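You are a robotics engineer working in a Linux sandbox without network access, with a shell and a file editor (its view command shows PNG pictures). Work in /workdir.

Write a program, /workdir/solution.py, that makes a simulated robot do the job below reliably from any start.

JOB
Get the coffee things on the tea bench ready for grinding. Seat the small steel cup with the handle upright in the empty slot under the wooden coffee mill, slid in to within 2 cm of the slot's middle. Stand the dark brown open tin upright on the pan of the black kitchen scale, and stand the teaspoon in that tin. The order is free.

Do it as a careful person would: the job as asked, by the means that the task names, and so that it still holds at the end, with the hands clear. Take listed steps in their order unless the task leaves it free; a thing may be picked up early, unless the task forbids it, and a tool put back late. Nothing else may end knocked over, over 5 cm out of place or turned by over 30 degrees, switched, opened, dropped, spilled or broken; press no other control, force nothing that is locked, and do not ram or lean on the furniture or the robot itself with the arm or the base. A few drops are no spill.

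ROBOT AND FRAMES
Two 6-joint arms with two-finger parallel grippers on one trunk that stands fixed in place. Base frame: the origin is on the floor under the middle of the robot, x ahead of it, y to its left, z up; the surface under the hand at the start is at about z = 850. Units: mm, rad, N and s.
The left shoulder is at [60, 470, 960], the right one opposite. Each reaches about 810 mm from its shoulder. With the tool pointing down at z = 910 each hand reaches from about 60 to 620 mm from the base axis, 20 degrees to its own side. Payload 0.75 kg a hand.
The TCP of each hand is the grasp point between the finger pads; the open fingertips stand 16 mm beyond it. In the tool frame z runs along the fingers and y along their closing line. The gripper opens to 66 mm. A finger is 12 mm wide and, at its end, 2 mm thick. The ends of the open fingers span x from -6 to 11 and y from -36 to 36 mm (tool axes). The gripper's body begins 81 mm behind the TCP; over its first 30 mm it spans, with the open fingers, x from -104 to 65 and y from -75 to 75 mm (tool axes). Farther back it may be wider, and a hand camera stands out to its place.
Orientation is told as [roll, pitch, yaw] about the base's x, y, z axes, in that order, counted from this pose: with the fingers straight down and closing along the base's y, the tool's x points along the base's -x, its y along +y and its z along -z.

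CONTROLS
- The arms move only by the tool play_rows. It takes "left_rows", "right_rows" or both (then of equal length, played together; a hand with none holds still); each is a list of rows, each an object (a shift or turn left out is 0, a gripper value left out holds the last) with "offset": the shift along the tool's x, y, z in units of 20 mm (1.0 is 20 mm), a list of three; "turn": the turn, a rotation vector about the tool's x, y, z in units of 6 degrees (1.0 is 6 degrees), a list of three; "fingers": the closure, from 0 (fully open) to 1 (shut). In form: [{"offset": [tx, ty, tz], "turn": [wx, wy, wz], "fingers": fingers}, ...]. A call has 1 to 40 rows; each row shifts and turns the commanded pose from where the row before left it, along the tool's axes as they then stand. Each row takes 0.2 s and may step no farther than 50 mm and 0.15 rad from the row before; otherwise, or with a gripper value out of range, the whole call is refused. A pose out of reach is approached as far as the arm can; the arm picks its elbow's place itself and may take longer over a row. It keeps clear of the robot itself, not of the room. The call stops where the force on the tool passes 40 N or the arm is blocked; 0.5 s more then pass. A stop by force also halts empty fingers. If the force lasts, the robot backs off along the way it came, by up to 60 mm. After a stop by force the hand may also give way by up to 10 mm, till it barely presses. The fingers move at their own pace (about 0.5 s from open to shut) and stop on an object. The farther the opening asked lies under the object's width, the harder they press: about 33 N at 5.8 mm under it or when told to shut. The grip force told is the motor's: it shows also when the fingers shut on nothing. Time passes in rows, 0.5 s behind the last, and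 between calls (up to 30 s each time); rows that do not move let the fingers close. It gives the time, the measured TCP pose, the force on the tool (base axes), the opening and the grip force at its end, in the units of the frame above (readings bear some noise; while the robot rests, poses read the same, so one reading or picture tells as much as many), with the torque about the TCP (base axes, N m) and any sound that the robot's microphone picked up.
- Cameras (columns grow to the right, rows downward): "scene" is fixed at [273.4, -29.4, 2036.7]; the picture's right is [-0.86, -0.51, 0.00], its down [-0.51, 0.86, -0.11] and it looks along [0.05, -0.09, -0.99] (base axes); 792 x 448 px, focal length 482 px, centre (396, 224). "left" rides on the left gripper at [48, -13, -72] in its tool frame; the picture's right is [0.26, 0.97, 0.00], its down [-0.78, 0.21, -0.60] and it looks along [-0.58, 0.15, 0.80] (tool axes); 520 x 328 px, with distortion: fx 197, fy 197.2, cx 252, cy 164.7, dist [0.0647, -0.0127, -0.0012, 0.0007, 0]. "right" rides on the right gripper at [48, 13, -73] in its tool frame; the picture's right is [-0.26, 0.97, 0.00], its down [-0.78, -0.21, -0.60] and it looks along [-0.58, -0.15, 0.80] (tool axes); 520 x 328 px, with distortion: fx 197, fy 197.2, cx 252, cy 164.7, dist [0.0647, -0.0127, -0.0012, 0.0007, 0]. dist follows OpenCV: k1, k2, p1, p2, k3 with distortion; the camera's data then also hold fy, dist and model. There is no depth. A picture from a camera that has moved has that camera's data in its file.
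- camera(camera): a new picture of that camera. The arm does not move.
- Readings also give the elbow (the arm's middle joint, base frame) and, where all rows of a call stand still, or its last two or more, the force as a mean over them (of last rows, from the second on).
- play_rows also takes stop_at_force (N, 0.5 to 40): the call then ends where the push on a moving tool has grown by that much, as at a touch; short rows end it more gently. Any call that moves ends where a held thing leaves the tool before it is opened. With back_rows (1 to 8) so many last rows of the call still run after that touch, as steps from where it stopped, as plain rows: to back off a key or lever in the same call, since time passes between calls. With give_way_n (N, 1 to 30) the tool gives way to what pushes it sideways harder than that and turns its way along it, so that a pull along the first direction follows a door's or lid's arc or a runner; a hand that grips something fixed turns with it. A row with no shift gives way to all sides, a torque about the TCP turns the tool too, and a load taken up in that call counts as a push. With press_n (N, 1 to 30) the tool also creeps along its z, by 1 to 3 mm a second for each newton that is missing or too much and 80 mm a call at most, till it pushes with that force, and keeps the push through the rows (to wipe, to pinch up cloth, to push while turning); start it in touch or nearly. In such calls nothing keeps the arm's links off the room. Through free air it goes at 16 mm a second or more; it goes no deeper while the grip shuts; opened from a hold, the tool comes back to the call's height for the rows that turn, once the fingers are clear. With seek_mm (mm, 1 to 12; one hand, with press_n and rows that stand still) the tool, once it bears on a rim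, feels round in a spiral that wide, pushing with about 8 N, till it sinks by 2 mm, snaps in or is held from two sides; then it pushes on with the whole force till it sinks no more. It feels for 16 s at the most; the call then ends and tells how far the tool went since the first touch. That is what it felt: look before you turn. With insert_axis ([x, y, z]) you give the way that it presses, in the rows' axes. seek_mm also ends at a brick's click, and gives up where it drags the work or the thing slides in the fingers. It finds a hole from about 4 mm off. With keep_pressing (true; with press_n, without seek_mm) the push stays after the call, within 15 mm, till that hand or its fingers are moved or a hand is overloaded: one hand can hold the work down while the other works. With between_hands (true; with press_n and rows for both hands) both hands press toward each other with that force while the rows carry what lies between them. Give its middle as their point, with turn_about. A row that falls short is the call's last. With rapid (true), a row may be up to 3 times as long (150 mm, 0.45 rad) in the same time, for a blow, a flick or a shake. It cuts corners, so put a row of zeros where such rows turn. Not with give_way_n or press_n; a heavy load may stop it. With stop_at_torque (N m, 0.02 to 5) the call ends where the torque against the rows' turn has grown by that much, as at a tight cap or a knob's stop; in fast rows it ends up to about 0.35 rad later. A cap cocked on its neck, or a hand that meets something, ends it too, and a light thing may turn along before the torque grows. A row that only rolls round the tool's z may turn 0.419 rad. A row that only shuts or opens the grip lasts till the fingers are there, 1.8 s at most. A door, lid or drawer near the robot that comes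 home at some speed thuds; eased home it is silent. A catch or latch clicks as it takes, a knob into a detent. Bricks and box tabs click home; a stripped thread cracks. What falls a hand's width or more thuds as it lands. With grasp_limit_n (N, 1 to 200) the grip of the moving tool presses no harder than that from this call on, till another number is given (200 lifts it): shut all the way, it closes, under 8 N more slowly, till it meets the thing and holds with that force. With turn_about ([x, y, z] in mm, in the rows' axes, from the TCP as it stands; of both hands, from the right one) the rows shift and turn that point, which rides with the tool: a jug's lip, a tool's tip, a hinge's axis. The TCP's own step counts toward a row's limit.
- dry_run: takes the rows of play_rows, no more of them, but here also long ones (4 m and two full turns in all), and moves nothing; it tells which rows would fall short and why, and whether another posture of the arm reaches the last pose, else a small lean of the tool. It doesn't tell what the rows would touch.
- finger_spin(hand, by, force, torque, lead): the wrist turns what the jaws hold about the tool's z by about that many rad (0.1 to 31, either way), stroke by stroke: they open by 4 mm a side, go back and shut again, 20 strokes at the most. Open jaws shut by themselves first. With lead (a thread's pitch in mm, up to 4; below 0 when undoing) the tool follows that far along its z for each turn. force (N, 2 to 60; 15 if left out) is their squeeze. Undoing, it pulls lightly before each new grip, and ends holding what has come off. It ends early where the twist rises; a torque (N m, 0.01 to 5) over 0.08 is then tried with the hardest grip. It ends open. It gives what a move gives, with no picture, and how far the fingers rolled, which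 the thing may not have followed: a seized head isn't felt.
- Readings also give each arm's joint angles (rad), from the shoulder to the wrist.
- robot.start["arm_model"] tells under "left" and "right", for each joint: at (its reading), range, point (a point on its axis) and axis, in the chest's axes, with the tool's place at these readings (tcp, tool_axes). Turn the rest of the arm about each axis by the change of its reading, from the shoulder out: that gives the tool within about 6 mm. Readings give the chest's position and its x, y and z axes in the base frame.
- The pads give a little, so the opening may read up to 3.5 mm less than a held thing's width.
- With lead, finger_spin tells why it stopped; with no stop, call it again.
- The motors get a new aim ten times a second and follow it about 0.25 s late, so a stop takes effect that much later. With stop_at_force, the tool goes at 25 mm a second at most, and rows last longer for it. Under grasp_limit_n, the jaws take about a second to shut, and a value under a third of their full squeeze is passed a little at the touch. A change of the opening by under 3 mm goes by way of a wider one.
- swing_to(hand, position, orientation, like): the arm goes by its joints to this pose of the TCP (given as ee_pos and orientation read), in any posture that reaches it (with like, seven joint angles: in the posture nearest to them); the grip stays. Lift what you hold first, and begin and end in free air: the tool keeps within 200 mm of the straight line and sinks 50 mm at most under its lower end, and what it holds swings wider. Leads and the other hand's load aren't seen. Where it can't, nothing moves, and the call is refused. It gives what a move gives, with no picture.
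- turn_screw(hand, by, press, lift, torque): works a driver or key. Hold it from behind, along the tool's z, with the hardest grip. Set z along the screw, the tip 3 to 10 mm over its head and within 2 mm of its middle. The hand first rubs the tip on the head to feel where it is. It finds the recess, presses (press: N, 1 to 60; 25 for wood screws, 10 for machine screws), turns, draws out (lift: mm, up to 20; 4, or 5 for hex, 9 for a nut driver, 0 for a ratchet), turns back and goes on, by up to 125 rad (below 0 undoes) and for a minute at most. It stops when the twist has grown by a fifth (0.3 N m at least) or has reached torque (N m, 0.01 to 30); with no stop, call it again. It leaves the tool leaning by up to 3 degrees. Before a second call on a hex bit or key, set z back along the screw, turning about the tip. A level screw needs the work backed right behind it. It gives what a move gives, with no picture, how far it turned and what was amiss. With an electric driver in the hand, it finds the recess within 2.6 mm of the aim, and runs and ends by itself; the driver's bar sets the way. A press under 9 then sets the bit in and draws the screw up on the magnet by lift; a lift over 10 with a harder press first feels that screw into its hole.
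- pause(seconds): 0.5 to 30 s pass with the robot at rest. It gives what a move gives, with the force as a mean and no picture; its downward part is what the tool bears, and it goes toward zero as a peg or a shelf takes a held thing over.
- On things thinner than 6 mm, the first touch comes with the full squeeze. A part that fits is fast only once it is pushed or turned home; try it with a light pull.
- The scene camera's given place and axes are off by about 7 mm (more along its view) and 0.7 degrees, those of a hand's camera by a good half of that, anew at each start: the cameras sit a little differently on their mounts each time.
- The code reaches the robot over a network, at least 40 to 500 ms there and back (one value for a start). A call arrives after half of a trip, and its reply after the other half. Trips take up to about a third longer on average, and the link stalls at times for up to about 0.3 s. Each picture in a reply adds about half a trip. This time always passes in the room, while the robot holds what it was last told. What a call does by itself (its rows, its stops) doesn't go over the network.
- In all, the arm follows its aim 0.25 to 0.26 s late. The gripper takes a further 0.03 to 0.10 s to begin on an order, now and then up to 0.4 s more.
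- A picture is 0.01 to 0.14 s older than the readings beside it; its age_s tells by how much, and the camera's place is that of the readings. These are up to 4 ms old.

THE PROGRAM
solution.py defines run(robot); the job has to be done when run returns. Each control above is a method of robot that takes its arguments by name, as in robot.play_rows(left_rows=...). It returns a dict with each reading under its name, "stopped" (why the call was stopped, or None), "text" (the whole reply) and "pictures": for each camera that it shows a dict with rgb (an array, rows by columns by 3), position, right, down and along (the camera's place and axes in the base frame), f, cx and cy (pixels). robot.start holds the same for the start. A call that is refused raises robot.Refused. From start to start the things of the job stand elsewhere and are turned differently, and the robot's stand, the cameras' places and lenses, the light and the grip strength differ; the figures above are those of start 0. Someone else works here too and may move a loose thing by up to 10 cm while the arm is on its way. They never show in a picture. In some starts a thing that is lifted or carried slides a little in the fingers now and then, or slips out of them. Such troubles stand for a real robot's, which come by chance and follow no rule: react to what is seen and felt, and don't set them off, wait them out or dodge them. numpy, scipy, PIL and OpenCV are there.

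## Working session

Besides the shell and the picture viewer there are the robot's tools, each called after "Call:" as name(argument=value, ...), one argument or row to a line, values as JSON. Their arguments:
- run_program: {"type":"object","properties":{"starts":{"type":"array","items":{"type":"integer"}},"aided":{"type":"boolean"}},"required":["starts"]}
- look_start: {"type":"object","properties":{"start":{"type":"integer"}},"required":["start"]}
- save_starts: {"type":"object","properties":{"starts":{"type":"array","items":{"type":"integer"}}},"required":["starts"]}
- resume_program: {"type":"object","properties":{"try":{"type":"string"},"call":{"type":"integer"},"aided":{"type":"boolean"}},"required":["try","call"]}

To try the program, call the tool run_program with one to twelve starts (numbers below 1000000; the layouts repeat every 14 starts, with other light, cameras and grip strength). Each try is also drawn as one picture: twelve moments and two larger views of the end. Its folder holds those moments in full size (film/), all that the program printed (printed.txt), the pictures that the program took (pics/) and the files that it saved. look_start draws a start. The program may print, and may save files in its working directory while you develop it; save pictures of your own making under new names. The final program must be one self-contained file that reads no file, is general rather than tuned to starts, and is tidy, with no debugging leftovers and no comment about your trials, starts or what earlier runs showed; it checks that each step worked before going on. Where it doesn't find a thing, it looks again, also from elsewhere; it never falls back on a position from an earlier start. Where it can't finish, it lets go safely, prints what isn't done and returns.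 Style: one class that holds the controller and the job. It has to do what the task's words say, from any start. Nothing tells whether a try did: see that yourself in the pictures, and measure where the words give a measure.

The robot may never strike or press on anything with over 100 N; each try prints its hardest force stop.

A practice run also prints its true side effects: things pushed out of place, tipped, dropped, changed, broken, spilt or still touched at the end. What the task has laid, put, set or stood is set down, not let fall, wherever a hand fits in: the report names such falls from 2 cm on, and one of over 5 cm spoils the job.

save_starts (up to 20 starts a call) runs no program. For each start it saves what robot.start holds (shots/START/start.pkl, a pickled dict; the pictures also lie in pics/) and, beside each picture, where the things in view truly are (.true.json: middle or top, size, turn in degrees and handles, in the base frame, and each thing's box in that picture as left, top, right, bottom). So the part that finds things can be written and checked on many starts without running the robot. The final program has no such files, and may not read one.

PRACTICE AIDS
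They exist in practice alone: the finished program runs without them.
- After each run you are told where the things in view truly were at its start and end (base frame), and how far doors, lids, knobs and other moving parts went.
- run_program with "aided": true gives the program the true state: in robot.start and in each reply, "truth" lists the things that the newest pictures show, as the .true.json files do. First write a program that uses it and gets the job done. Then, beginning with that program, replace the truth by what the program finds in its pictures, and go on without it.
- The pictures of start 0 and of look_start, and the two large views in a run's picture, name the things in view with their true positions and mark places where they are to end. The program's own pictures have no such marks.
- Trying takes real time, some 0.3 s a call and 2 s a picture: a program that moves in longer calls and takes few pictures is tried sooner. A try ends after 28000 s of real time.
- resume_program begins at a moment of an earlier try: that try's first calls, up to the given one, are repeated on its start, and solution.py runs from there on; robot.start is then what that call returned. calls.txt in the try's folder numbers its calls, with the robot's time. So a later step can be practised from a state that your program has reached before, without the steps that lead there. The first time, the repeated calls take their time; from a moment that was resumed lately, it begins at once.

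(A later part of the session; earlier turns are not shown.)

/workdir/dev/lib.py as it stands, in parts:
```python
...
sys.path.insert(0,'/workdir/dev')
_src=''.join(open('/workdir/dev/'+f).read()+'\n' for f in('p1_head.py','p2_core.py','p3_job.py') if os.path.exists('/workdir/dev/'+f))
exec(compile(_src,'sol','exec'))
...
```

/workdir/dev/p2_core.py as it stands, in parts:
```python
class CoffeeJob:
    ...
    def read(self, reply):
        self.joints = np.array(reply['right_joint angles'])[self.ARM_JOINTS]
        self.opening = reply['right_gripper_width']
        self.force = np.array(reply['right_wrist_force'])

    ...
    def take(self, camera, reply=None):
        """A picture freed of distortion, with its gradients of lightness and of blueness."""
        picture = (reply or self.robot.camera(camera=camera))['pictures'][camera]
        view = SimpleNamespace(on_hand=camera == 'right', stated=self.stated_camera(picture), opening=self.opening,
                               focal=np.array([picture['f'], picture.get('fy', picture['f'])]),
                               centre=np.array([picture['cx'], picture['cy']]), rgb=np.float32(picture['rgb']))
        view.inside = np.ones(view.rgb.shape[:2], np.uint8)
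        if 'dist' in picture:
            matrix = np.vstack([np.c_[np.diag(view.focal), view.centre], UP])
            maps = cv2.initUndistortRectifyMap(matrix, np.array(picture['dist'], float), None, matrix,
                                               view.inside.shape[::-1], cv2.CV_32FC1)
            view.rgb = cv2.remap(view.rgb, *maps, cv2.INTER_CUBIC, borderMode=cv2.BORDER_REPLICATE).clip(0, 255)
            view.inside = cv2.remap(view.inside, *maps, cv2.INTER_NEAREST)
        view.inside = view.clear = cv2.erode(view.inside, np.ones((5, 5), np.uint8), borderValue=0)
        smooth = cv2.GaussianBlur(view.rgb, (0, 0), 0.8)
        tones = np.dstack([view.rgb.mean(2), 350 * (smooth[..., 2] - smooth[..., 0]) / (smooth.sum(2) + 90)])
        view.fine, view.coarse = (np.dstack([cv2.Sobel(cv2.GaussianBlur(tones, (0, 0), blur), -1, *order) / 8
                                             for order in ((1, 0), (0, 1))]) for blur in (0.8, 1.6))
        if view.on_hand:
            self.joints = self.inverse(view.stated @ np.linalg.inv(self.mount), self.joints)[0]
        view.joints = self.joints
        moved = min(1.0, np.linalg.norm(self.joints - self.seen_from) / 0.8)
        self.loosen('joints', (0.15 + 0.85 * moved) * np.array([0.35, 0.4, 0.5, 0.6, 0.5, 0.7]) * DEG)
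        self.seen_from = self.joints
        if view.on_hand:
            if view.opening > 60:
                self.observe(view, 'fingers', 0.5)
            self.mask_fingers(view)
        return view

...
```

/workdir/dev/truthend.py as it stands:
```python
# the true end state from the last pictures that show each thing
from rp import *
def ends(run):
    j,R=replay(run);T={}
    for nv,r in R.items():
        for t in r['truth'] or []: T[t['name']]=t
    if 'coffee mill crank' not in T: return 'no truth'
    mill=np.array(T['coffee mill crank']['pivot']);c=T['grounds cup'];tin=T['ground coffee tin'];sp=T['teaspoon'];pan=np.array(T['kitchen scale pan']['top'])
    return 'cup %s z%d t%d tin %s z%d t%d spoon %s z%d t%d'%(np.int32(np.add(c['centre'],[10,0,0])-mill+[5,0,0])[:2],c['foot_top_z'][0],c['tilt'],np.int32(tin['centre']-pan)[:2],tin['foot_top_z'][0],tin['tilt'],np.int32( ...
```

```bash
cd /workdir/dev; python3 - <<'E'
p=open('p2_core.py').read()
old="""        reply = reply or self.robot.camera(camera=camera)
        self.read(reply)
        picture = reply['pictures'][camera]
"""
print(old in p)
p=p.replace(old,"""        picture = (reply or self.robot.camera(camera=camera))['pictures'][camera]
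""")
open('p2_core.py','w').write(p)
E
grep -n -A3 'def take' p2_core.py; rm -rf ../runs/014_*; cat ../solution.py
```

```text
True
214:    def take(self, camera, reply=None):
215-        """A picture freed of distortion, with its gradients of lightness and of blueness."""
216-        picture = (reply or self.robot.camera(camera=camera))['pictures'][camera]
217-        view = SimpleNamespace(on_hand=camera == 'right', stated=self.stated_camera(picture), opening=self.opening,
import sys
sys.path.insert(0, '/workdir/dev')
from wrap import run
```

Call:
run_program(
  starts=[10],
  aided=true,
)

```text
start 10: the program ran to its end; ended at 225 s after 175 calls; force stops 0; side effects: none; picture: runs/015_start10/film.png
truly, at the start (base frame, mm): grounds cup middle [319.0, -65.0, 878.0], turned -90.0 degrees; ground coffee tin middle [431.0, -283.0, 892.0], turned 74.0 degrees; kitchen scale pan top [633.0, -320.0, 868.0], turned -90.0 degrees; teaspoon middle [397.0, -197.0, 852.0], turned -173.0 degrees; guest cup middle [575.0, 470.0, 882.0], turned -90.0 degrees; kitchen scale tare button middle [529.0, -375.0, 869.0], slid to -0.0 (shut 0.0, open 2.0); tea cup middle [560.0, 310.0, 889.0], turned -90.0 degrees; guest cup middle [575.0, 610.0, 882.0], turned -90.0 degrees; serving tray middle [635.0, 540.0, 859.0], turned -90.0 degrees; kitchen scale middle [615.0, -320.0, 859.0], turned -90.0 degrees; wooden saucer middle [685.0, 470.0, 863.0], turned -90.0 degrees; tea cup middle [660.0, 310.0, 889.0], turned -90.0 degrees; wooden saucer middle [685.0, 610.0, 863.0], turned -90.0 degrees; matcha bowl middle [580.0, 170.0, 885.0], turned -90.0 degrees; coffee mill crank middle [410.0, 8.0, 1036.0], turned to -0.0 degrees (shut 0.0, open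 360.0)
truly, at the end (base frame, mm): grounds cup middle [396.0, 70.0, 890.0], turned -89.0 degrees; ground coffee tin middle [635.0, -319.0, 910.0], turned 60.0 degrees; teaspoon middle [652.0, -315.0, 928.0], turned -169.0 degrees; guest cup middle [575.0, 470.0, 882.0], turned -90.0 degrees; tea cup middle [560.0, 310.0, 889.0], turned -90.0 degrees; guest cup middle [575.0, 610.0, 882.0], turned -90.0 degrees; serving tray middle [635.0, 540.0, 859.0], turned -90.0 degrees; kitchen scale tare button middle [529.0, -375.0, 869.0], slid to -0.0 (shut 0.0, open 2.0); wooden saucer middle [685.0, 470.0, 863.0], turned -90.0 degrees; tea cup middle [660.0, 310.0, 889.0], turned -90.0 degrees; wooden saucer middle [685.0, 610.0, 863.0], turned -90.0 degrees; matcha bowl middle [580.0, 170.0, 885.0], turned -90.0 degrees
truly, parts that move: kitchen scale tare button slides from 0 (shut) to 2 (open) mm: -0 at the start, -0 to -0 on the way, -0 at the end; coffee mill crank turns from 0 (shut) to 360 (open) degrees: -0 at the start, -0 to -0 on the way, 0 at the end; kettle switch turns from 0 (shut) to 14 (open) degrees: 0 at the start, 0 to 0 on the way, 0 at the end; tea chest top drawer slides from 0 (shut) to 416 (open) mm: 0 at the start, 0 to 0 on the way, 0 at the end; kettle lid turns from 0 (shut) to 82 (open) degrees: -0 at the start, -0 to -0 on the way, -0 at the end
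The coffee things are ready.
```

```bash
cd /workdir/dev; export OMP_NUM_THREADS=1 OPENBLAS_NUM_THREADS=1; r=$(ls ../runs | tail -1); echo $r; python3 rep.py "$r"
```

```text
015_start10
015_start10 w4.6 | v7:tinH q0.73 OK d10.9 | td1.8/8>1.1/5 | w19.1 | td-1.2/6>-1.2/2 | td2.4/10>3.3/7 | w8.5 | v28:spoonH q0.70 OK d8.3 | td-5.8/7>-6.1/3 | streak True [0.05 0.47 0.65 0.73 0.78] | Fmax 30@170 | q4 0.1
    end cup [1 0] z862 t0 tin [2 1] z868 t0 spoon [17  4] z928 t64
    low tin 0.65@6 scale 0.67@7 tinH 0.66@8 mill 0.67@18 cup 0.58@23 cupH 0.70@22 spoon 0.55@25 spoonH 0.70@28
```

Call:
run_program(
  starts=[18,21,23,25,26,27,28,29],
  aided=true,
)

```text
start 18: the program ran to its end; ended at 282 s after 206 calls; force stops 0; side effects: none; picture: runs/016_start18/film.png
truly, at the start (base frame, mm): grounds cup middle [312.0, -192.0, 878.0], turned -90.0 degrees; ground coffee tin middle [436.0, -221.0, 892.0], turned 63.0 degrees; kitchen scale pan top [633.0, -320.0, 868.0], turned -90.0 degrees; teaspoon middle [384.0, -366.0, 852.0], turned -93.0 degrees; coffee mill crank middle [410.0, 8.0, 1036.0], turned to -0.0 degrees (shut 0.0, open 360.0); guest cup middle [575.0, 470.0, 882.0], turned -90.0 degrees; kitchen scale tare button middle [529.0, -375.0, 869.0], slid to -0.0 (shut 0.0, open 2.0); tea cup middle [560.0, 310.0, 889.0], turned -90.0 degrees; guest cup middle [575.0, 610.0, 882.0], turned -90.0 degrees
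truly, at the end (base frame, mm): ground coffee tin middle [639.0, -324.0, 910.0], turned 43.0 degrees; teaspoon middle [658.0, -320.0, 929.0], turned -171.0 degrees; kitchen scale tare button middle [529.0, -375.0, 869.0], slid to -0.0 (shut 0.0, open 2.0); guest cup middle [575.0, 470.0, 882.0], turned -90.0 degrees; tea cup middle [560.0, 310.0, 889.0], turned -90.0 degrees; guest cup middle [575.0, 610.0, 882.0], turned -90.0 degrees
truly, parts that move: coffee mill crank turns from 0 (shut) to 360 (open) degrees: -0 at the start, -0 to -0 on the way, -0 at the end; kitchen scale tare button slides from 0 (shut) to 2 (open) mm: -0 at the start, -0 to -0 on the way, -0 at the end; kettle switch turns from 0 (shut) to 14 (open) degrees: 0 at the start, 0 to 0 on the way, 0 at the end; kettle lid turns from 0 (shut) to 82 (open) degrees: -0 at the start, -0 to -0 on the way, -0 at the end; tea chest top drawer slides from 0 (shut) to 416 (open) mm: 0 at the start, 0 to 0 on the way, 0 at the end; tea chest second drawer slides from 0 (shut) to 416 (open) mm: 0 at the start, 0 to 0 on the way, 0 at the end
With the cup, the cup is not where it was.
The coffee things are ready.

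start 21: the program ran to its end; ended at 254 s after 194 calls; force stops 0; side effects: none; picture: runs/016_start21/film.png
truly, at the start (base frame, mm): grounds cup middle [418.0, -63.0, 878.0], turned -90.0 degrees; ground coffee tin middle [477.0, -268.0, 892.0], turned -103.0 degrees; kitchen scale pan top [683.0, -320.0, 868.0], turned -90.0 degrees; teaspoon middle [376.0, -236.0, 852.0], turned 81.0 degrees; coffee mill crank middle [460.0, 8.0, 1036.0], turned to -0.0 degrees (shut 0.0, open 360.0); kitchen scale tare button middle [579.0, -375.0, 869.0], slid to -0.0 (shut 0.0, open 2.0); guest cup middle [625.0, 470.0, 882.0], turned -90.0 degrees; tea cup middle [610.0, 310.0, 889.0], turned -90.0 degrees; guest cup middle [625.0, 610.0, 882.0], turned -90.0 degrees
truly, at the end (base frame, mm): ground coffee tin middle [677.0, -322.0, 910.0], turned -117.0 degrees; teaspoon middle [697.0, -318.0, 930.0], turned -166.0 degrees; kitchen scale tare button middle [579.0, -375.0, 869.0], slid to -0.0 (shut 0.0, open 2.0); guest cup middle [625.0, 470.0, 882.0], turned -90.0 degrees; tea cup middle [610.0, 310.0, 889.0], turned -90.0 degrees; guest cup middle [625.0, 610.0, 882.0], turned -90.0 degrees
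truly, parts that move: coffee mill crank turns from 0 (shut) to 360 (open) degrees: -0 at the start, -0 to -0 on the way, 0 at the end; kitchen scale tare button slides from 0 (shut) to 2 (open) mm: -0 at the start, -0 to -0 on the way, -0 at the end; kettle switch turns from 0 (shut) to 14 (open) degrees: 0 at the start, 0 to 0 on the way, 0 at the end; kettle lid turns from 0 (shut) to 82 (open) degrees: -0 at the start, -0 to -0 on the way, -0 at the end; tea chest top drawer slides from 0 (shut) to 416 (open) mm: 0 at the start, 0 to 0 on the way, 0 at the end
The coffee things are ready.

start 23: the program ran to its end; ended at 312 s after 180 calls; force stops 0; side effects: none; picture: runs/016_start23/film.png
truly, at the start (base frame, mm): grounds cup middle [321.0, -44.0, 878.0], turned -90.0 degrees; ground coffee tin middle [493.0, -300.0, 892.0], turned 75.0 degrees; kitchen scale pan top [683.0, -320.0, 868.0], turned -90.0 degrees; teaspoon middle [335.0, -369.0, 852.0], turned -9.0 degrees; guest cup middle [625.0, 470.0, 882.0], turned -90.0 degrees; coffee mill crank middle [460.0, 8.0, 1036.0], turned to -0.0 degrees (shut 0.0, open 360.0); tea cup middle [610.0, 310.0, 889.0], turned -90.0 degrees; kitchen scale tare button middle [579.0, -375.0, 869.0], slid to -0.0 (shut 0.0, open 2.0)
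truly, at the end (base frame, mm): ground coffee tin middle [683.0, -317.0, 910.0], turned 61.0 degrees; teaspoon middle [694.0, -313.0, 924.0], turned -165.0 degrees; kitchen scale tare button middle [579.0, -375.0, 869.0], slid to -0.0 (shut 0.0, open 2.0); guest cup middle [625.0, 470.0, 882.0], turned -90.0 degrees; tea cup middle [610.0, 310.0, 889.0], turned -90.0 degrees
truly, parts that move: coffee mill crank turns from 0 (shut) to 360 (open) degrees: -0 at the start, -0 to -0 on the way, 0 at the end; kitchen scale tare button slides from 0 (shut) to 2 (open) mm: -0 at the start, -0 to -0 on the way, -0 at the end; kettle switch turns from 0 (shut) to 14 (open) degrees: 0 at the start, 0 to 0 on the way, 0 at the end; kettle lid turns from 0 (shut) to 82 (open) degrees: -0 at the start, -0 to -0 on the way, -0 at the end; tea chest top drawer slides from 0 (shut) to 416 (open) mm: 0 at the start, 0 to 0 on the way, 0 at the end
The coffee things are ready.

start 25: the program ran to its end; ended at 370 s after 242 calls; force stops 0; side effects: none; picture: runs/016_start25/film.png
truly, at the start (base frame, mm): grounds cup middle [508.0, -86.0, 878.0], turned -90.0 degrees; ground coffee tin middle [520.0, -185.0, 892.0], turned 5.0 degrees; kitchen scale pan top [683.0, -320.0, 868.0], turned -90.0 degrees; teaspoon middle [330.0, -251.0, 852.0], turned -168.0 degrees; coffee mill crank middle [460.0, 8.0, 1036.0], turned to -0.0 degrees (shut 0.0, open 360.0); coffee mill middle [460.0, 70.0, 927.0], turned -90.0 degrees; bamboo whisk middle [610.0, 55.0, 903.0], turned -90.0 degrees; kitchen scale tare button middle [579.0, -375.0, 869.0], slid to -0.0 (shut 0.0, open 2.0); matcha bowl middle [630.0, 170.0, 885.0], turned -90.0 degrees
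truly, at the end (base frame, mm): grounds cup middle [508.0, -86.0, 878.0], turned -90.0 degrees; ground coffee tin middle [684.0, -320.0, 910.0], turned -18.0 degrees; teaspoon middle [699.0, -318.0, 925.0], turned -167.0 degrees; coffee mill crank middle [460.0, 8.0, 1036.0], turned to -0.0 degrees (shut 0.0, open 360.0); coffee mill middle [460.0, 70.0, 927.0], turned -90.0 degrees; bamboo whisk middle [610.0, 55.0, 903.0], turned -90.0 degrees; green tea button middle [-50.0, -638.0, 1075.0], slid to -0.0 (shut 0.0, open 3.0); kitchen scale tare button middle [579.0, -375.0, 869.0], slid to -0.0 (shut 0.0, open 2.0); matcha bowl middle [630.0, 170.0, 885.0], turned -90.0 degrees
truly, parts that move: coffee mill crank turns from 0 (shut) to 360 (open) degrees: -0 at the start, -0 to -0 on the way, -0 at the end; kitchen scale tare button slides from 0 (shut) to 2 (open) mm: -0 at the start, -0 to -0 on the way, -0 at the end; green tea button slides from 0 (shut) to 3 (open) mm: -0 at the start, -0 to -0 on the way, -0 at the end; kettle switch turns from 0 (shut) to 14 (open) degrees: 0 at the start, 0 to 0 on the way, 0 at the end; tea chest top drawer slides from 0 (shut) to 416 (open) mm: 0 at the start, 0 to 0 on the way, 0 at the end; kettle lid turns from 0 (shut) to 82 (open) degrees: -0 at the start, -0 to -0 on the way, -0 at the end; tea chest second drawer slides from 0 (shut) to 416 (open) mm: 0 at the start, 0 to 0 on the way, 0 at the end
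With the cup, the mill is not where it was.
While getting clear, a pose is out of reach.
With the cup, the mill is not where it was.
With the cup, the mill is not where it was.
With the cup, the mill is not where it was.
With the cup, the mill is not where it was.
While getting clear, a pose is out of reach.
With the cup, the mill is not where it was.
With the cup, the mill is not where it was.
With the cup, the mill is not where it was.
Not done: the cup in the mill.

start 26: the program ran to its end; ended at 289 s after 181 calls; force stops 0; side effects: none; picture: runs/016_start26/film.png
truly, at the start (base frame, mm): grounds cup middle [448.0, -125.0, 878.0], turned -90.0 degrees; ground coffee tin middle [467.0, -269.0, 892.0], turned 177.0 degrees; kitchen scale pan top [683.0, -370.0, 868.0], turned -90.0 degrees; teaspoon middle [355.0, -284.0, 852.0], turned 130.0 degrees; guest cup middle [625.0, 420.0, 882.0], turned -90.0 degrees; guest cup middle [625.0, 560.0, 882.0], turned -90.0 degrees; coffee mill crank middle [460.0, -42.0, 1036.0], turned to -0.0 degrees (shut 0.0, open 360.0); kitchen scale tare button middle [579.0, -425.0, 869.0], slid to -0.0 (shut 0.0, open 2.0); tea cup middle [610.0, 260.0, 889.0], turned -90.0 degrees; serving tray middle [685.0, 490.0, 859.0], turned -90.0 degrees; kitchen scale middle [665.0, -370.0, 859.0], turned -90.0 degrees; wooden saucer middle [735.0, 420.0, 863.0], turned -90.0 degrees; wooden saucer middle [735.0, 560.0, 863.0], turned -90.0 degrees; tea cup middle [710.0, 260.0, 889.0], turned -90.0 degrees
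truly, at the end (base frame, mm): ground coffee tin middle [681.0, -371.0, 910.0], turned 158.0 degrees; teaspoon middle [703.0, -369.0, 931.0], turned -171.0 degrees; guest cup middle [625.0, 420.0, 882.0], turned -90.0 degrees; guest cup middle [625.0, 560.0, 882.0], turned -90.0 degrees; tea cup middle [610.0, 260.0, 889.0], turned -90.0 degrees; kitchen scale tare button middle [579.0, -425.0, 869.0], slid to -0.0 (shut 0.0, open 2.0); serving tray middle [685.0, 490.0, 859.0], turned -90.0 degrees; green tea button middle [-50.0, -688.0, 1075.0], slid to -0.0 (shut 0.0, open 3.0); wooden saucer middle [735.0, 420.0, 863.0], turned -90.0 degrees; wooden saucer middle [735.0, 560.0, 863.0], turned -90.0 degrees; tea cup middle [710.0, 260.0, 889.0], turned -90.0 degrees
truly, parts that move: coffee mill crank turns from 0 (shut) to 360 (open) degrees: -0 at the start, -0 to -0 on the way, 0 at the end; kitchen scale tare button slides from 0 (shut) to 2 (open) mm: -0 at the start, -0 to -0 on the way, -0 at the end; green tea button slides from 0 (shut) to 3 (open) mm: -0 at the start, -0 to -0 on the way, -0 at the end; kettle switch turns from 0 (shut) to 14 (open) degrees: 0 at the start, 0 to 0 on the way, 0 at the end; kettle lid turns from 0 (shut) to 82 (open) degrees: -0 at the start, -0 to -0 on the way, -0 at the end; tea chest top drawer slides from 0 (shut) to 416 (open) mm: 0 at the start, 0 to 0 on the way, 0 at the end
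The coffee things are ready.

start 27: the program ran to its end; ended at 340 s after 199 calls; force stops 0; side effects: none; picture: runs/016_start27/film.png
truly, at the start (base frame, mm): grounds cup middle [378.0, -89.0, 878.0], turned -90.0 degrees; ground coffee tin middle [491.0, -242.0, 892.0], turned -160.0 degrees; kitchen scale pan top [683.0, -320.0, 868.0], turned -90.0 degrees; teaspoon middle [475.0, -414.0, 852.0], turned -18.0 degrees; guest cup middle [625.0, 470.0, 882.0], turned -90.0 degrees; kitchen scale tare button middle [579.0, -375.0, 869.0], slid to -0.0 (shut 0.0, open 2.0); coffee mill crank middle [460.0, 8.0, 1036.0], turned to -0.0 degrees (shut 0.0, open 360.0); tea cup middle [610.0, 310.0, 889.0], turned -90.0 degrees; guest cup middle [625.0, 610.0, 882.0], turned -90.0 degrees; serving tray middle [685.0, 540.0, 859.0], turned -90.0 degrees; kitchen scale middle [665.0, -320.0, 859.0], turned -90.0 degrees; tea cup middle [710.0, 310.0, 889.0], turned -90.0 degrees; wooden saucer middle [735.0, 470.0, 863.0], turned -90.0 degrees; table cloth middle [645.0, -104.0, 851.0], its own corners [[561.0, -19.0, 851.0], [565.0, -184.0, 852.0], [721.0, -185.0, 851.0], [717.0, -19.0, 853.0]], 100% lying open; wooden saucer middle [735.0, 610.0, 863.0], turned -90.0 degrees; matcha bowl middle [630.0, 170.0, 885.0], turned -90.0 degrees
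truly, at the end (base frame, mm): ground coffee tin middle [687.0, -324.0, 910.0], turned 180.0 degrees; teaspoon middle [702.0, -317.0, 927.0], turned -167.0 degrees; guest cup middle [625.0, 470.0, 882.0], turned -90.0 degrees; tea cup middle [610.0, 310.0, 889.0], turned -90.0 degrees; guest cup middle [625.0, 610.0, 882.0], turned -90.0 degrees; serving tray middle [685.0, 540.0, 859.0], turned -90.0 degrees; kitchen scale tare button middle [579.0, -375.0, 869.0], slid to -0.0 (shut 0.0, open 2.0); tea cup middle [710.0, 310.0, 889.0], turned -90.0 degrees; wooden saucer middle [735.0, 470.0, 863.0], turned -90.0 degrees; wooden saucer middle [735.0, 610.0, 863.0], turned -90.0 degrees; matcha bowl middle [630.0, 170.0, 885.0], turned -90.0 degrees
truly, parts that move: kitchen scale tare button slides from 0 (shut) to 2 (open) mm: -0 at the start, -0 to -0 on the way, -0 at the end; coffee mill crank turns from 0 (shut) to 360 (open) degrees: -0 at the start, -0 to -0 on the way, 0 at the end; kettle switch turns from 0 (shut) to 14 (open) degrees: 0 at the start, 0 to 0 on the way, 0 at the end; kettle lid turns from 0 (shut) to 82 (open) degrees: -0 at the start, -0 to -0 on the way, -0 at the end; tea chest top drawer slides from 0 (shut) to 416 (open) mm: 0 at the start, 0 to 0 on the way, 0 at the end
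With the cup, the cup is not where it was.
The coffee things are ready.

start 28: the program ran to its end; ended at 262 s after 190 calls; force stops 0; side effects: none; picture: runs/016_start28/film.png
truly, at the start (base frame, mm): grounds cup middle [406.0, -58.0, 878.0], turned -90.0 degrees; ground coffee tin middle [369.0, -245.0, 892.0], turned 56.0 degrees; kitchen scale pan top [633.0, -320.0, 868.0], turned -90.0 degrees; teaspoon middle [388.0, -334.0, 852.0], turned -16.0 degrees; coffee mill crank middle [410.0, 8.0, 1036.0], turned to -0.0 degrees (shut 0.0, open 360.0); guest cup middle [575.0, 470.0, 882.0], turned -90.0 degrees; kitchen scale tare button middle [529.0, -375.0, 869.0], slid to -0.0 (shut 0.0, open 2.0); tea cup middle [560.0, 310.0, 889.0], turned -90.0 degrees; guest cup middle [575.0, 610.0, 882.0], turned -90.0 degrees; kitchen scale middle [615.0, -320.0, 859.0], turned -90.0 degrees
truly, at the end (base frame, mm): ground coffee tin middle [637.0, -321.0, 910.0], turned 30.0 degrees; teaspoon middle [654.0, -318.0, 927.0], turned -166.0 degrees; kitchen scale tare button middle [529.0, -375.0, 869.0], slid to -0.0 (shut 0.0, open 2.0); guest cup middle [575.0, 470.0, 882.0], turned -90.0 degrees; tea cup middle [560.0, 310.0, 889.0], turned -90.0 degrees; guest cup middle [575.0, 610.0, 882.0], turned -90.0 degrees
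truly, parts that move: coffee mill crank turns from 0 (shut) to 360 (open) degrees: -0 at the start, -0 to -0 on the way, 0 at the end; kitchen scale tare button slides from 0 (shut) to 2 (open) mm: -0 at the start, -0 to -0 on the way, -0 at the end; kettle switch turns from 0 (shut) to 14 (open) degrees: 0 at the start, 0 to 0 on the way, 0 at the end; kettle lid turns from 0 (shut) to 82 (open) degrees: -0 at the start, -0 to -0 on the way, -0 at the end; tea chest top drawer slides from 0 (shut) to 416 (open) mm: 0 at the start, 0 to 0 on the way, 0 at the end
The coffee things are ready.

start 29: the program ran to its end; ended at 257 s after 184 calls; force stops 0; side effects: none; picture: runs/016_start29/film.png
truly, at the start (base frame, mm): grounds cup middle [419.0, -81.0, 878.0], turned -90.0 degrees; ground coffee tin middle [376.0, -248.0, 892.0], turned 108.0 degrees; kitchen scale pan top [683.0, -320.0, 868.0], turned -90.0 degrees; teaspoon middle [352.0, -389.0, 852.0], turned -18.0 degrees; guest cup middle [625.0, 470.0, 882.0], turned -90.0 degrees; tea cup middle [610.0, 310.0, 889.0], turned -90.0 degrees; guest cup middle [625.0, 610.0, 882.0], turned -90.0 degrees; kitchen scale tare button middle [579.0, -375.0, 869.0], slid to -0.0 (shut 0.0, open 2.0); serving tray middle [685.0, 540.0, 859.0], turned -90.0 degrees; coffee mill crank middle [460.0, 8.0, 1036.0], turned to -0.0 degrees (shut 0.0, open 360.0); tea cup middle [710.0, 310.0, 889.0], turned -90.0 degrees; wooden saucer middle [735.0, 470.0, 863.0], turned -90.0 degrees; kitchen scale middle [665.0, -320.0, 859.0], turned -90.0 degrees; wooden saucer middle [735.0, 610.0, 863.0], turned -90.0 degrees; matcha bowl middle [630.0, 170.0, 885.0], turned -90.0 degrees
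truly, at the end (base frame, mm): ground coffee tin middle [680.0, -320.0, 910.0], turned 89.0 degrees; teaspoon middle [691.0, -318.0, 924.0], turned -167.0 degrees; guest cup middle [625.0, 470.0, 882.0], turned -90.0 degrees; tea cup middle [610.0, 310.0, 889.0], turned -90.0 degrees; guest cup middle [625.0, 610.0, 882.0], turned -90.0 degrees; green tea button middle [-50.0, -638.0, 1075.0], slid to -0.0 (shut 0.0, open 3.0); serving tray middle [685.0, 540.0, 859.0], turned -90.0 degrees; kitchen scale tare button middle [579.0, -375.0, 869.0], slid to -0.0 (shut 0.0, open 2.0); tea cup middle [710.0, 310.0, 889.0], turned -90.0 degrees; wooden saucer middle [735.0, 470.0, 863.0], turned -90.0 degrees; wooden saucer middle [735.0, 610.0, 863.0], turned -90.0 degrees; matcha bowl middle [630.0, 170.0, 885.0], turned -90.0 degrees
truly, parts that move: kitchen scale tare button slides from 0 (shut) to 2 (open) mm: -0 at the start, -0 to -0 on the way, -0 at the end; coffee mill crank turns from 0 (shut) to 360 (open) degrees: -0 at the start, -0 to -0 on the way, -0 at the end; green tea button slides from 0 (shut) to 3 (open) mm: -0 at the start, -0 to -0 on the way, -0 at the end; kettle switch turns from 0 (shut) to 14 (open) degrees: 0 at the start, 0 to 0 on the way, 0 at the end; kettle lid turns from 0 (shut) to 82 (open) degrees: -0 at the start, -0 to -0 on the way, -0 at the end
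The coffee things are ready.
```

```bash
cd /workdir/dev; export OMP_NUM_THREADS=1 OPENBLAS_NUM_THREADS=1; r=$(ls ../runs | tail -1 | cut -c1-3); python3 rep.py "$r*"
```

```text
016_start18 w4.8 | td-1.5/9>-1.4/4 | v14:cup q0.41 no d26.3 | RECOVER | w18.9 | td-1.2/7>-1.2/6 | td1.6/15>2.3/14 | w8.4 | td-2.9/9>-2.9/2 | streak True [0.06 0.52 0.67 0.73 0.78] | Fmax 24@110 | q4 0.1
    end cup [3 2] z862 t0 tin [ 6 -4] z868 t0 spoon [19  4] z929 t65
    low tin 0.66@6 scale 0.79@6 tinH 0.66@7 mill 0.77@27 cup 0.65@28 cupH 0.74@23 spoon 0.75@30 spoonH 0.76@34
016_start21 w4.9 | td1.6/12>2.9/7 | w19.2 | td-0.2/10>-0.6/8 | td-1.8/13>-1.8/12 | w8.0 | td-4.4/9>-4.2/4 | streak True [0.05 0.45 0.65 0.75 0.79] | Fmax 31@28 | q4 0.0
    end cup [3 4] z862 t0 tin [-6 -2] z868 t0 spoon [20  4] z930 t67
    low tin 0.71@6 scale 0.65@6 tinH 0.61@8 mill 0.68@18 cup 0.68@23 cupH 0.75@22 spoon 0.65@28 spoonH 0.78@29
016_start23 w4.8 | v7:tinH q0.63 OK d11.2 | td3.1/14>3.2/2 | w18.9 | td0.9/7>0.5/5 | td3.1/13>2.9/8 | w8.1 | v28:spoonH q0.62 OK d9.8 | td-6.2/6>-6.7/7 | streak True [0.06 0.88 1.15 1.25 1.29] | Fmax 34@27 | q4 0.0
    end cup [4 2] z862 t0 tin [0 3] z868 t0 spoon [11  4] z924 t56
    low tin 0.60@6 scale 0.64@7 tinH 0.63@7 mill 0.73@19 cup 0.71@32 cupH 0.75@17 spoon 0.67@25 spoonH 0.62@28
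016_start25 w3.9 | v7:tinH q0.57 OK d9.3 | v8:tinH q0.62 OK d13.8 | td2.7/12>2.7/1 | v11:mill q0.00 no d0.0 | RECOVER | v13:mill q0.00 no d0.0 | RECOVER | v15:mill q0.00 no d0.0 | RECOVER | v17:mill q0.00 no d0.0 | RECOVER | td-0.1/13>-0.4/10 | w8.4 | v23:spoonH q0.70 OK d9.7 | td-2.5/9>-3.5/3 | streak True [0.04 0.83 1.17 1.34 1.42] | v27:mill q0.00 no d0.0 | RECOVER | v29:mill q0.00 no d0.0 | RECOVER | v31:mill q0.00 no d0.0 | RECOVER | v33:mill q0.00 no d0.0 | RECOVER | streak True [0.04 0.84 1.16 1.33 1.42] | Fmax 33@99 | q4 0.0
    end cup [  63 -156] z850 t0 tin [1 0] z868 t0 spoon [15  2] z925 t59
    low tin 0.61@5 scale 0.72@9 tinH 0.57@7 spoon 0.67@21 spoonH 0.70@23
016_start26 w3.7 | td0.3/10>0.5/9 | w19.2 | td-1.3/8>-1.0/5 | td2.1/14>2.1/11 | w8.4 | td-1.4/7>-1.4/3 | streak True [0.07 0.43 0.63 0.77 0.81] | Fmax 26@26 | q4 0.1
    end cup [5 3] z862 t0 tin [-2 -1] z868 t0 spoon [22  2] z931 t70
    low tin 0.68@6 scale 0.74@7 tinH 0.68@8 mill 0.74@18 cup 0.74@15 cupH 0.81@21 spoon 0.58@25 spoonH 0.76@28
016_start27 w5.2 | v7:tinH q0.72 OK d10.1 | td-0.3/10>-0.0/8 | v14:cup q0.47 no d21.8 | RECOVER | w19.1 | td-0.1/6>-0.5/4 | td3.1/14>3.2/10 | w8.2 | td-6.7/6>-6.3/8 | streak True [0.05 0.50 0.75 0.79 0.83] | Fmax 33@35 | q4 0.1
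    end cup [1 2] z862 t0 tin [ 4 -4] z868 t0 spoon [15  7] z927 t61
    low tin 0.67@6 scale 0.71@8 tinH 0.71@9 mill 0.78@24 cup 0.65@28 cupH 0.80@23 spoon 0.69@30 spoonH 0.77@33
016_start28 w5.1 | td3.3/7>2.4/-0 | w18.9 | td1.8/5>2.1/4 | td3.4/11>3.4/7 | w8.1 | td-6.4/8>-6.0/6 | streak True [0.04 0.54 0.79 0.87 0.92] | Fmax 26@104 | q4 0.1
    end cup [3 2] z862 t0 tin [ 4 -1] z868 t0 spoon [17  3] z927 t62
    low tin 0.67@6 scale 0.80@8 tinH 0.66@7 mill 0.81@19 cup 0.69@32 cupH 0.78@22 spoon 0.68@25 spoonH 0.69@28
016_start29 w3.1 | td1.1/12>-0.2/4 | w19.2 | td1.6/6>1.6/2 | td-5.9/12>-5.9/12 | w8.0 | td-6.3/5>-6.3/5 | streak True [0.04 0.91 1.25 1.38 1.41] | Fmax 31@27 | q4 0.1
    end cup [1 2] z862 t0 tin [-3  0] z868 t0 spoon [11  2] z924 t57
    low tin 0.65@6 scale 0.74@8 tinH 0.63@7 mill 0.75@18 cup 0.67@14 cupH 0.75@22 spoon 0.67@26 spoonH 0.70@29
```

```bash
cd /workdir; ls; ls dev; ls runs | tail -20; wc dev/p*.py; cat dev/lib.py dev/wrap.py
```

```text
dev
pics
runs
shots
show_truth.py
solution.py
start0
__pycache__
calf.py
calo.py
ex.py
fingers.pkl
kin.py
lib.py
m.py
mont.py
objs.pkl
old
p1_head.py
p2_core.py
p3_job.py
plan.py
rep.py
rp.py
t1.py
t10.py
t11.py
t12.py
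t13.py
t14.py
t2.py
t3.py
t4.py
t5.py
t6.py
t7.py
t8.py
t9.py
tr.py
track.py
truthend.py
vis.py
wrap.py
011_start2
011_start3
011_start5
011_start6
012_start1
013_start10
013_start2
013_start3
013_start5
013_start6
013_start8
015_start10
016_start18
016_start21
016_start23
016_start25
016_start26
016_start27
016_start28
016_start29
  283  1994 12726 dev/p1_head.py
  429  2741 23857 dev/p2_core.py
  408  2064 19223 dev/p3_job.py
   23   103  1903 dev/plan.py
 1143  6902 57709 total
import sys,time,glob,pickle,os
sys.path.insert(0,'/workdir/dev')
_src=''.join(open('/workdir/dev/'+f).read()+'\n' for f in('p1_head.py','p2_core.py','p3_job.py') if os.path.exists('/workdir/dev/'+f))
exec(compile(_src,'sol','exec'))
import vis
from ex import truth
np.set_printoptions(linewidth=200,suppress=True,precision=2)
SH=sorted(int(f.split('/')[3]) for f in glob.glob('/workdir/shots/*/start.pkl'))
def truths(st):
    pan=np.array(truth(st,'kitchen scale pan')['top'])
    return dict(scale=pan-[18,0,18],mill=pan+[-223,390,-18],tin=np.array(truth(st,'ground coffee tin')['centre']),cup=np.add(truth(st,'grounds cup')['centre'],[10,0,0]),spoon=np.array(truth(st,'teaspoon')['centre']))
def canvas(v,sc=2,gam=0.7):
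    return cv2.resize(np.uint8(255*(v.rgb/255)**gam),None,fx=sc,fy=sc,interpolation=cv2.INTER_CUBIC)
def overlay(j,v,name,state,img,sc=2,col=(0,255,0)):
    seen=j.visible_edges(v,name,state)
    if seen is None: return None
    for p in seen.pixels: cv2.circle(img,tuple(np.int32(((p+0.5)*sc-0.5)*16)),16,col,-1,cv2.LINE_AA,4)
    return seen.pixels.mean(0)
# logging wrapper for practice runs
from lib import *
import lib,copy,traceback
def fmt(a,d=0): return '['+' '.join('%.*f'%(d,x) for x in np.ravel(a))+']'
class Spy:
    def __init__(s,r,job): s.r=r;s.job=job;s.start=r.start;s.Refused=r.Refused;s.n=0;s.truth=r.start.get('truth');s.last=r.start
    def __getattr__(s,k):
        def call(**kw):
            o=getattr(s.r,k)(**kw);s.n+=1
            if o.get('truth'): s.truth=o['truth']
            if k=='camera': s.pic=o['pictures'][kw['camera']]
            if 'time' in o: s.last=o
            return o
        return call
class Dev(CoffeeJob):
    def __init__(s,robot):
        s.f=open('dev.txt','w');s.nv=0;s.recs=[];s.img=None;s.trace=[];s.fits=[]
        super().__init__(Spy(robot,s))
    def log(s,*a): print(s.robot.n,*a,file=s.f,flush=True)
    def flush(s):
        if s.img is not None: cv2.imwrite('v%03d.jpg'%s.nv,s.img[...,::-1],[1,92])
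    def take(s,camera,reply=None):
        s.flush();s.nv+=1;s.img=None;s.line=0
        v=super().take(camera,reply);v.pic=reply['pictures'][camera] if reply else s.robot.pic;v.camera=camera;v.nv=s.nv
        s.sc=1 if v.on_hand else 2;s.img=canvas(v,s.sc);cv2.putText(s.img,'v%d'%s.nv,(3,14),0,0.5,(255,255,0))
        s.recs.append(dict(nv=s.nv,camera=camera,pic=v.pic,joints=v.joints,opening=v.opening,truth=s.robot.truth,fits=[],n=s.robot.n))
        s.log('PIC v%d'%s.nv,camera);return v
    def observe(s,v,name,least,*slacks):
        pre=dict(name=name,least=least,slacks=slacks,things=dict(s.things),state=s.state.copy(),spread=s.spread.copy(),held=s.held)
        s.fits=[];ok=super().observe(v,name,least,*slacks);q,state=max(s.fits,key=lambda f:f[0])
        if ok: state=s.state.copy();q=[f[0] for f in s.fits if np.array_equal(f[1],state)][0]
        if name!='fingers':
            s.recs[-1]['fits'].append(dict(pre,q=q,post=state.copy(),ok=ok))
            overlay(s,v,name,state,s.img,s.sc,(0,255,0) if ok else (255,0,0));s.line+=1
            cv2.putText(s.img,'%s %.2f'%(name,q),(3,14+14*s.line),0,0.45,(255,255,0))
            P=s.pose(name);a=s.in_camera(v,name,pre['state']);b=s.in_camera(v,name,state)
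            if q>0 or len(slacks)>1: s.log('  see',name,'held' if name==s.held else '','q %.2f'%q,'OK' if ok else 'no','slack',slacks[len(s.fits)-1],'moved %.1f'%np.linalg.norm(a[:3,3]-b[:3,3]),'at',fmt(P[:3,3]),'hd %.0f tilt %.1f'%(np.degrees(heading_of(P[:3,0])),np.degrees(tilt_of(P))),'dq',fmt(np.degrees(s.state[:6]),1),fmt([f[0] for f in s.fits],2))
        return ok
    def fit(s,v,name):
        r=super().fit(v,name);s.fits.append((r[0],r[1].copy()));return r
    def candidates(s,v,name):
        s.cands=super().candidates(v,name);return s.cands
    def find(s,v,name):
        s.recs[-1].setdefault('finds',[]).append(dict(name=name,things=dict(s.things),state=s.state.copy(),spread=s.spread.copy(),held=s.held))
        s.fits=[];super().find(v,name);ok=name in s.things
        if ok: overlay(s,v,name,s.state,s.img,s.sc)
        s.log('  find',name,ok,*((fmt(s.place(name)),'hd %.0f'%np.degrees(heading_of(s.pose(name)[:3,0]))) if ok else ()),'like',fmt([c[0] for c in s.cands],2),'q',fmt([f[0] for f in s.fits],2))
    def spoon_is_done(s):
        s.streak=None;r=super().spoon_is_done()
        if s.streak is not None: s.log('streak',bool(r),fmt(s.streak,2))
        return r
    def play(s,rows,**k):
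        try: super().play(rows,**k)
        finally:
            o=s.robot.last;s.trace.append((s.tool()[2,3],s.force[2]))
            if o.get('stopped'): s.log('STOP',o['stopped'],fmt(s.force))
    def go(s,pose,*a,**k):
        n=s.robot.n
        try: super().go(pose,*a,**k)
        finally:
            d=difference(pose,s.tool())
            if s.robot.n>n: s.log('go',fmt(pose[:3,3]),'calls',s.robot.n-n,'err',fmt(d[:3],1),fmt(np.degrees(d[3:]),1),'F',fmt(s.force),'w %.1f'%s.opening,'t %.0f'%s.robot.last['time'],'q45',fmt(s.joints[3:5],2))
    def touch_down(s,*a,**k):
        s.trace=[];super().touch_down(*a,**k);s.log('touch_down',' '.join('%.1f/%.0f'%(z-a[0],f) for z,f in s.trace))
    def set_fingers(s,w):
        super().set_fingers(w);s.log('fingers',w,'-> %.1f'%s.opening,'grip',s.robot.last['right_grip_force'])
def _mark(k):
    def m(s,*a,**kw):
        s.log('==',k,*[x for x in a if isinstance(x,(str,list))][:1]);return getattr(CoffeeJob,k)(s,*a,**kw)
    return m
for k in dir(CoffeeJob):
    if k.startswith(('fetch_','deliver_','recover','let_go','carry','inspect','put_back','see_to')): setattr(Dev,k,_mark(k))
def run(robot):
    j=Dev(robot)
    try: j.run()
    except Exception: traceback.print_exc(limit=-3,file=sys.stdout);traceback.print_exc(file=j.f)
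    finally:
        j.flush();pickle.dump(dict(start={k:v for k,v in robot.start.items()},recs=j.recs),open('recs.pkl','wb'))
```

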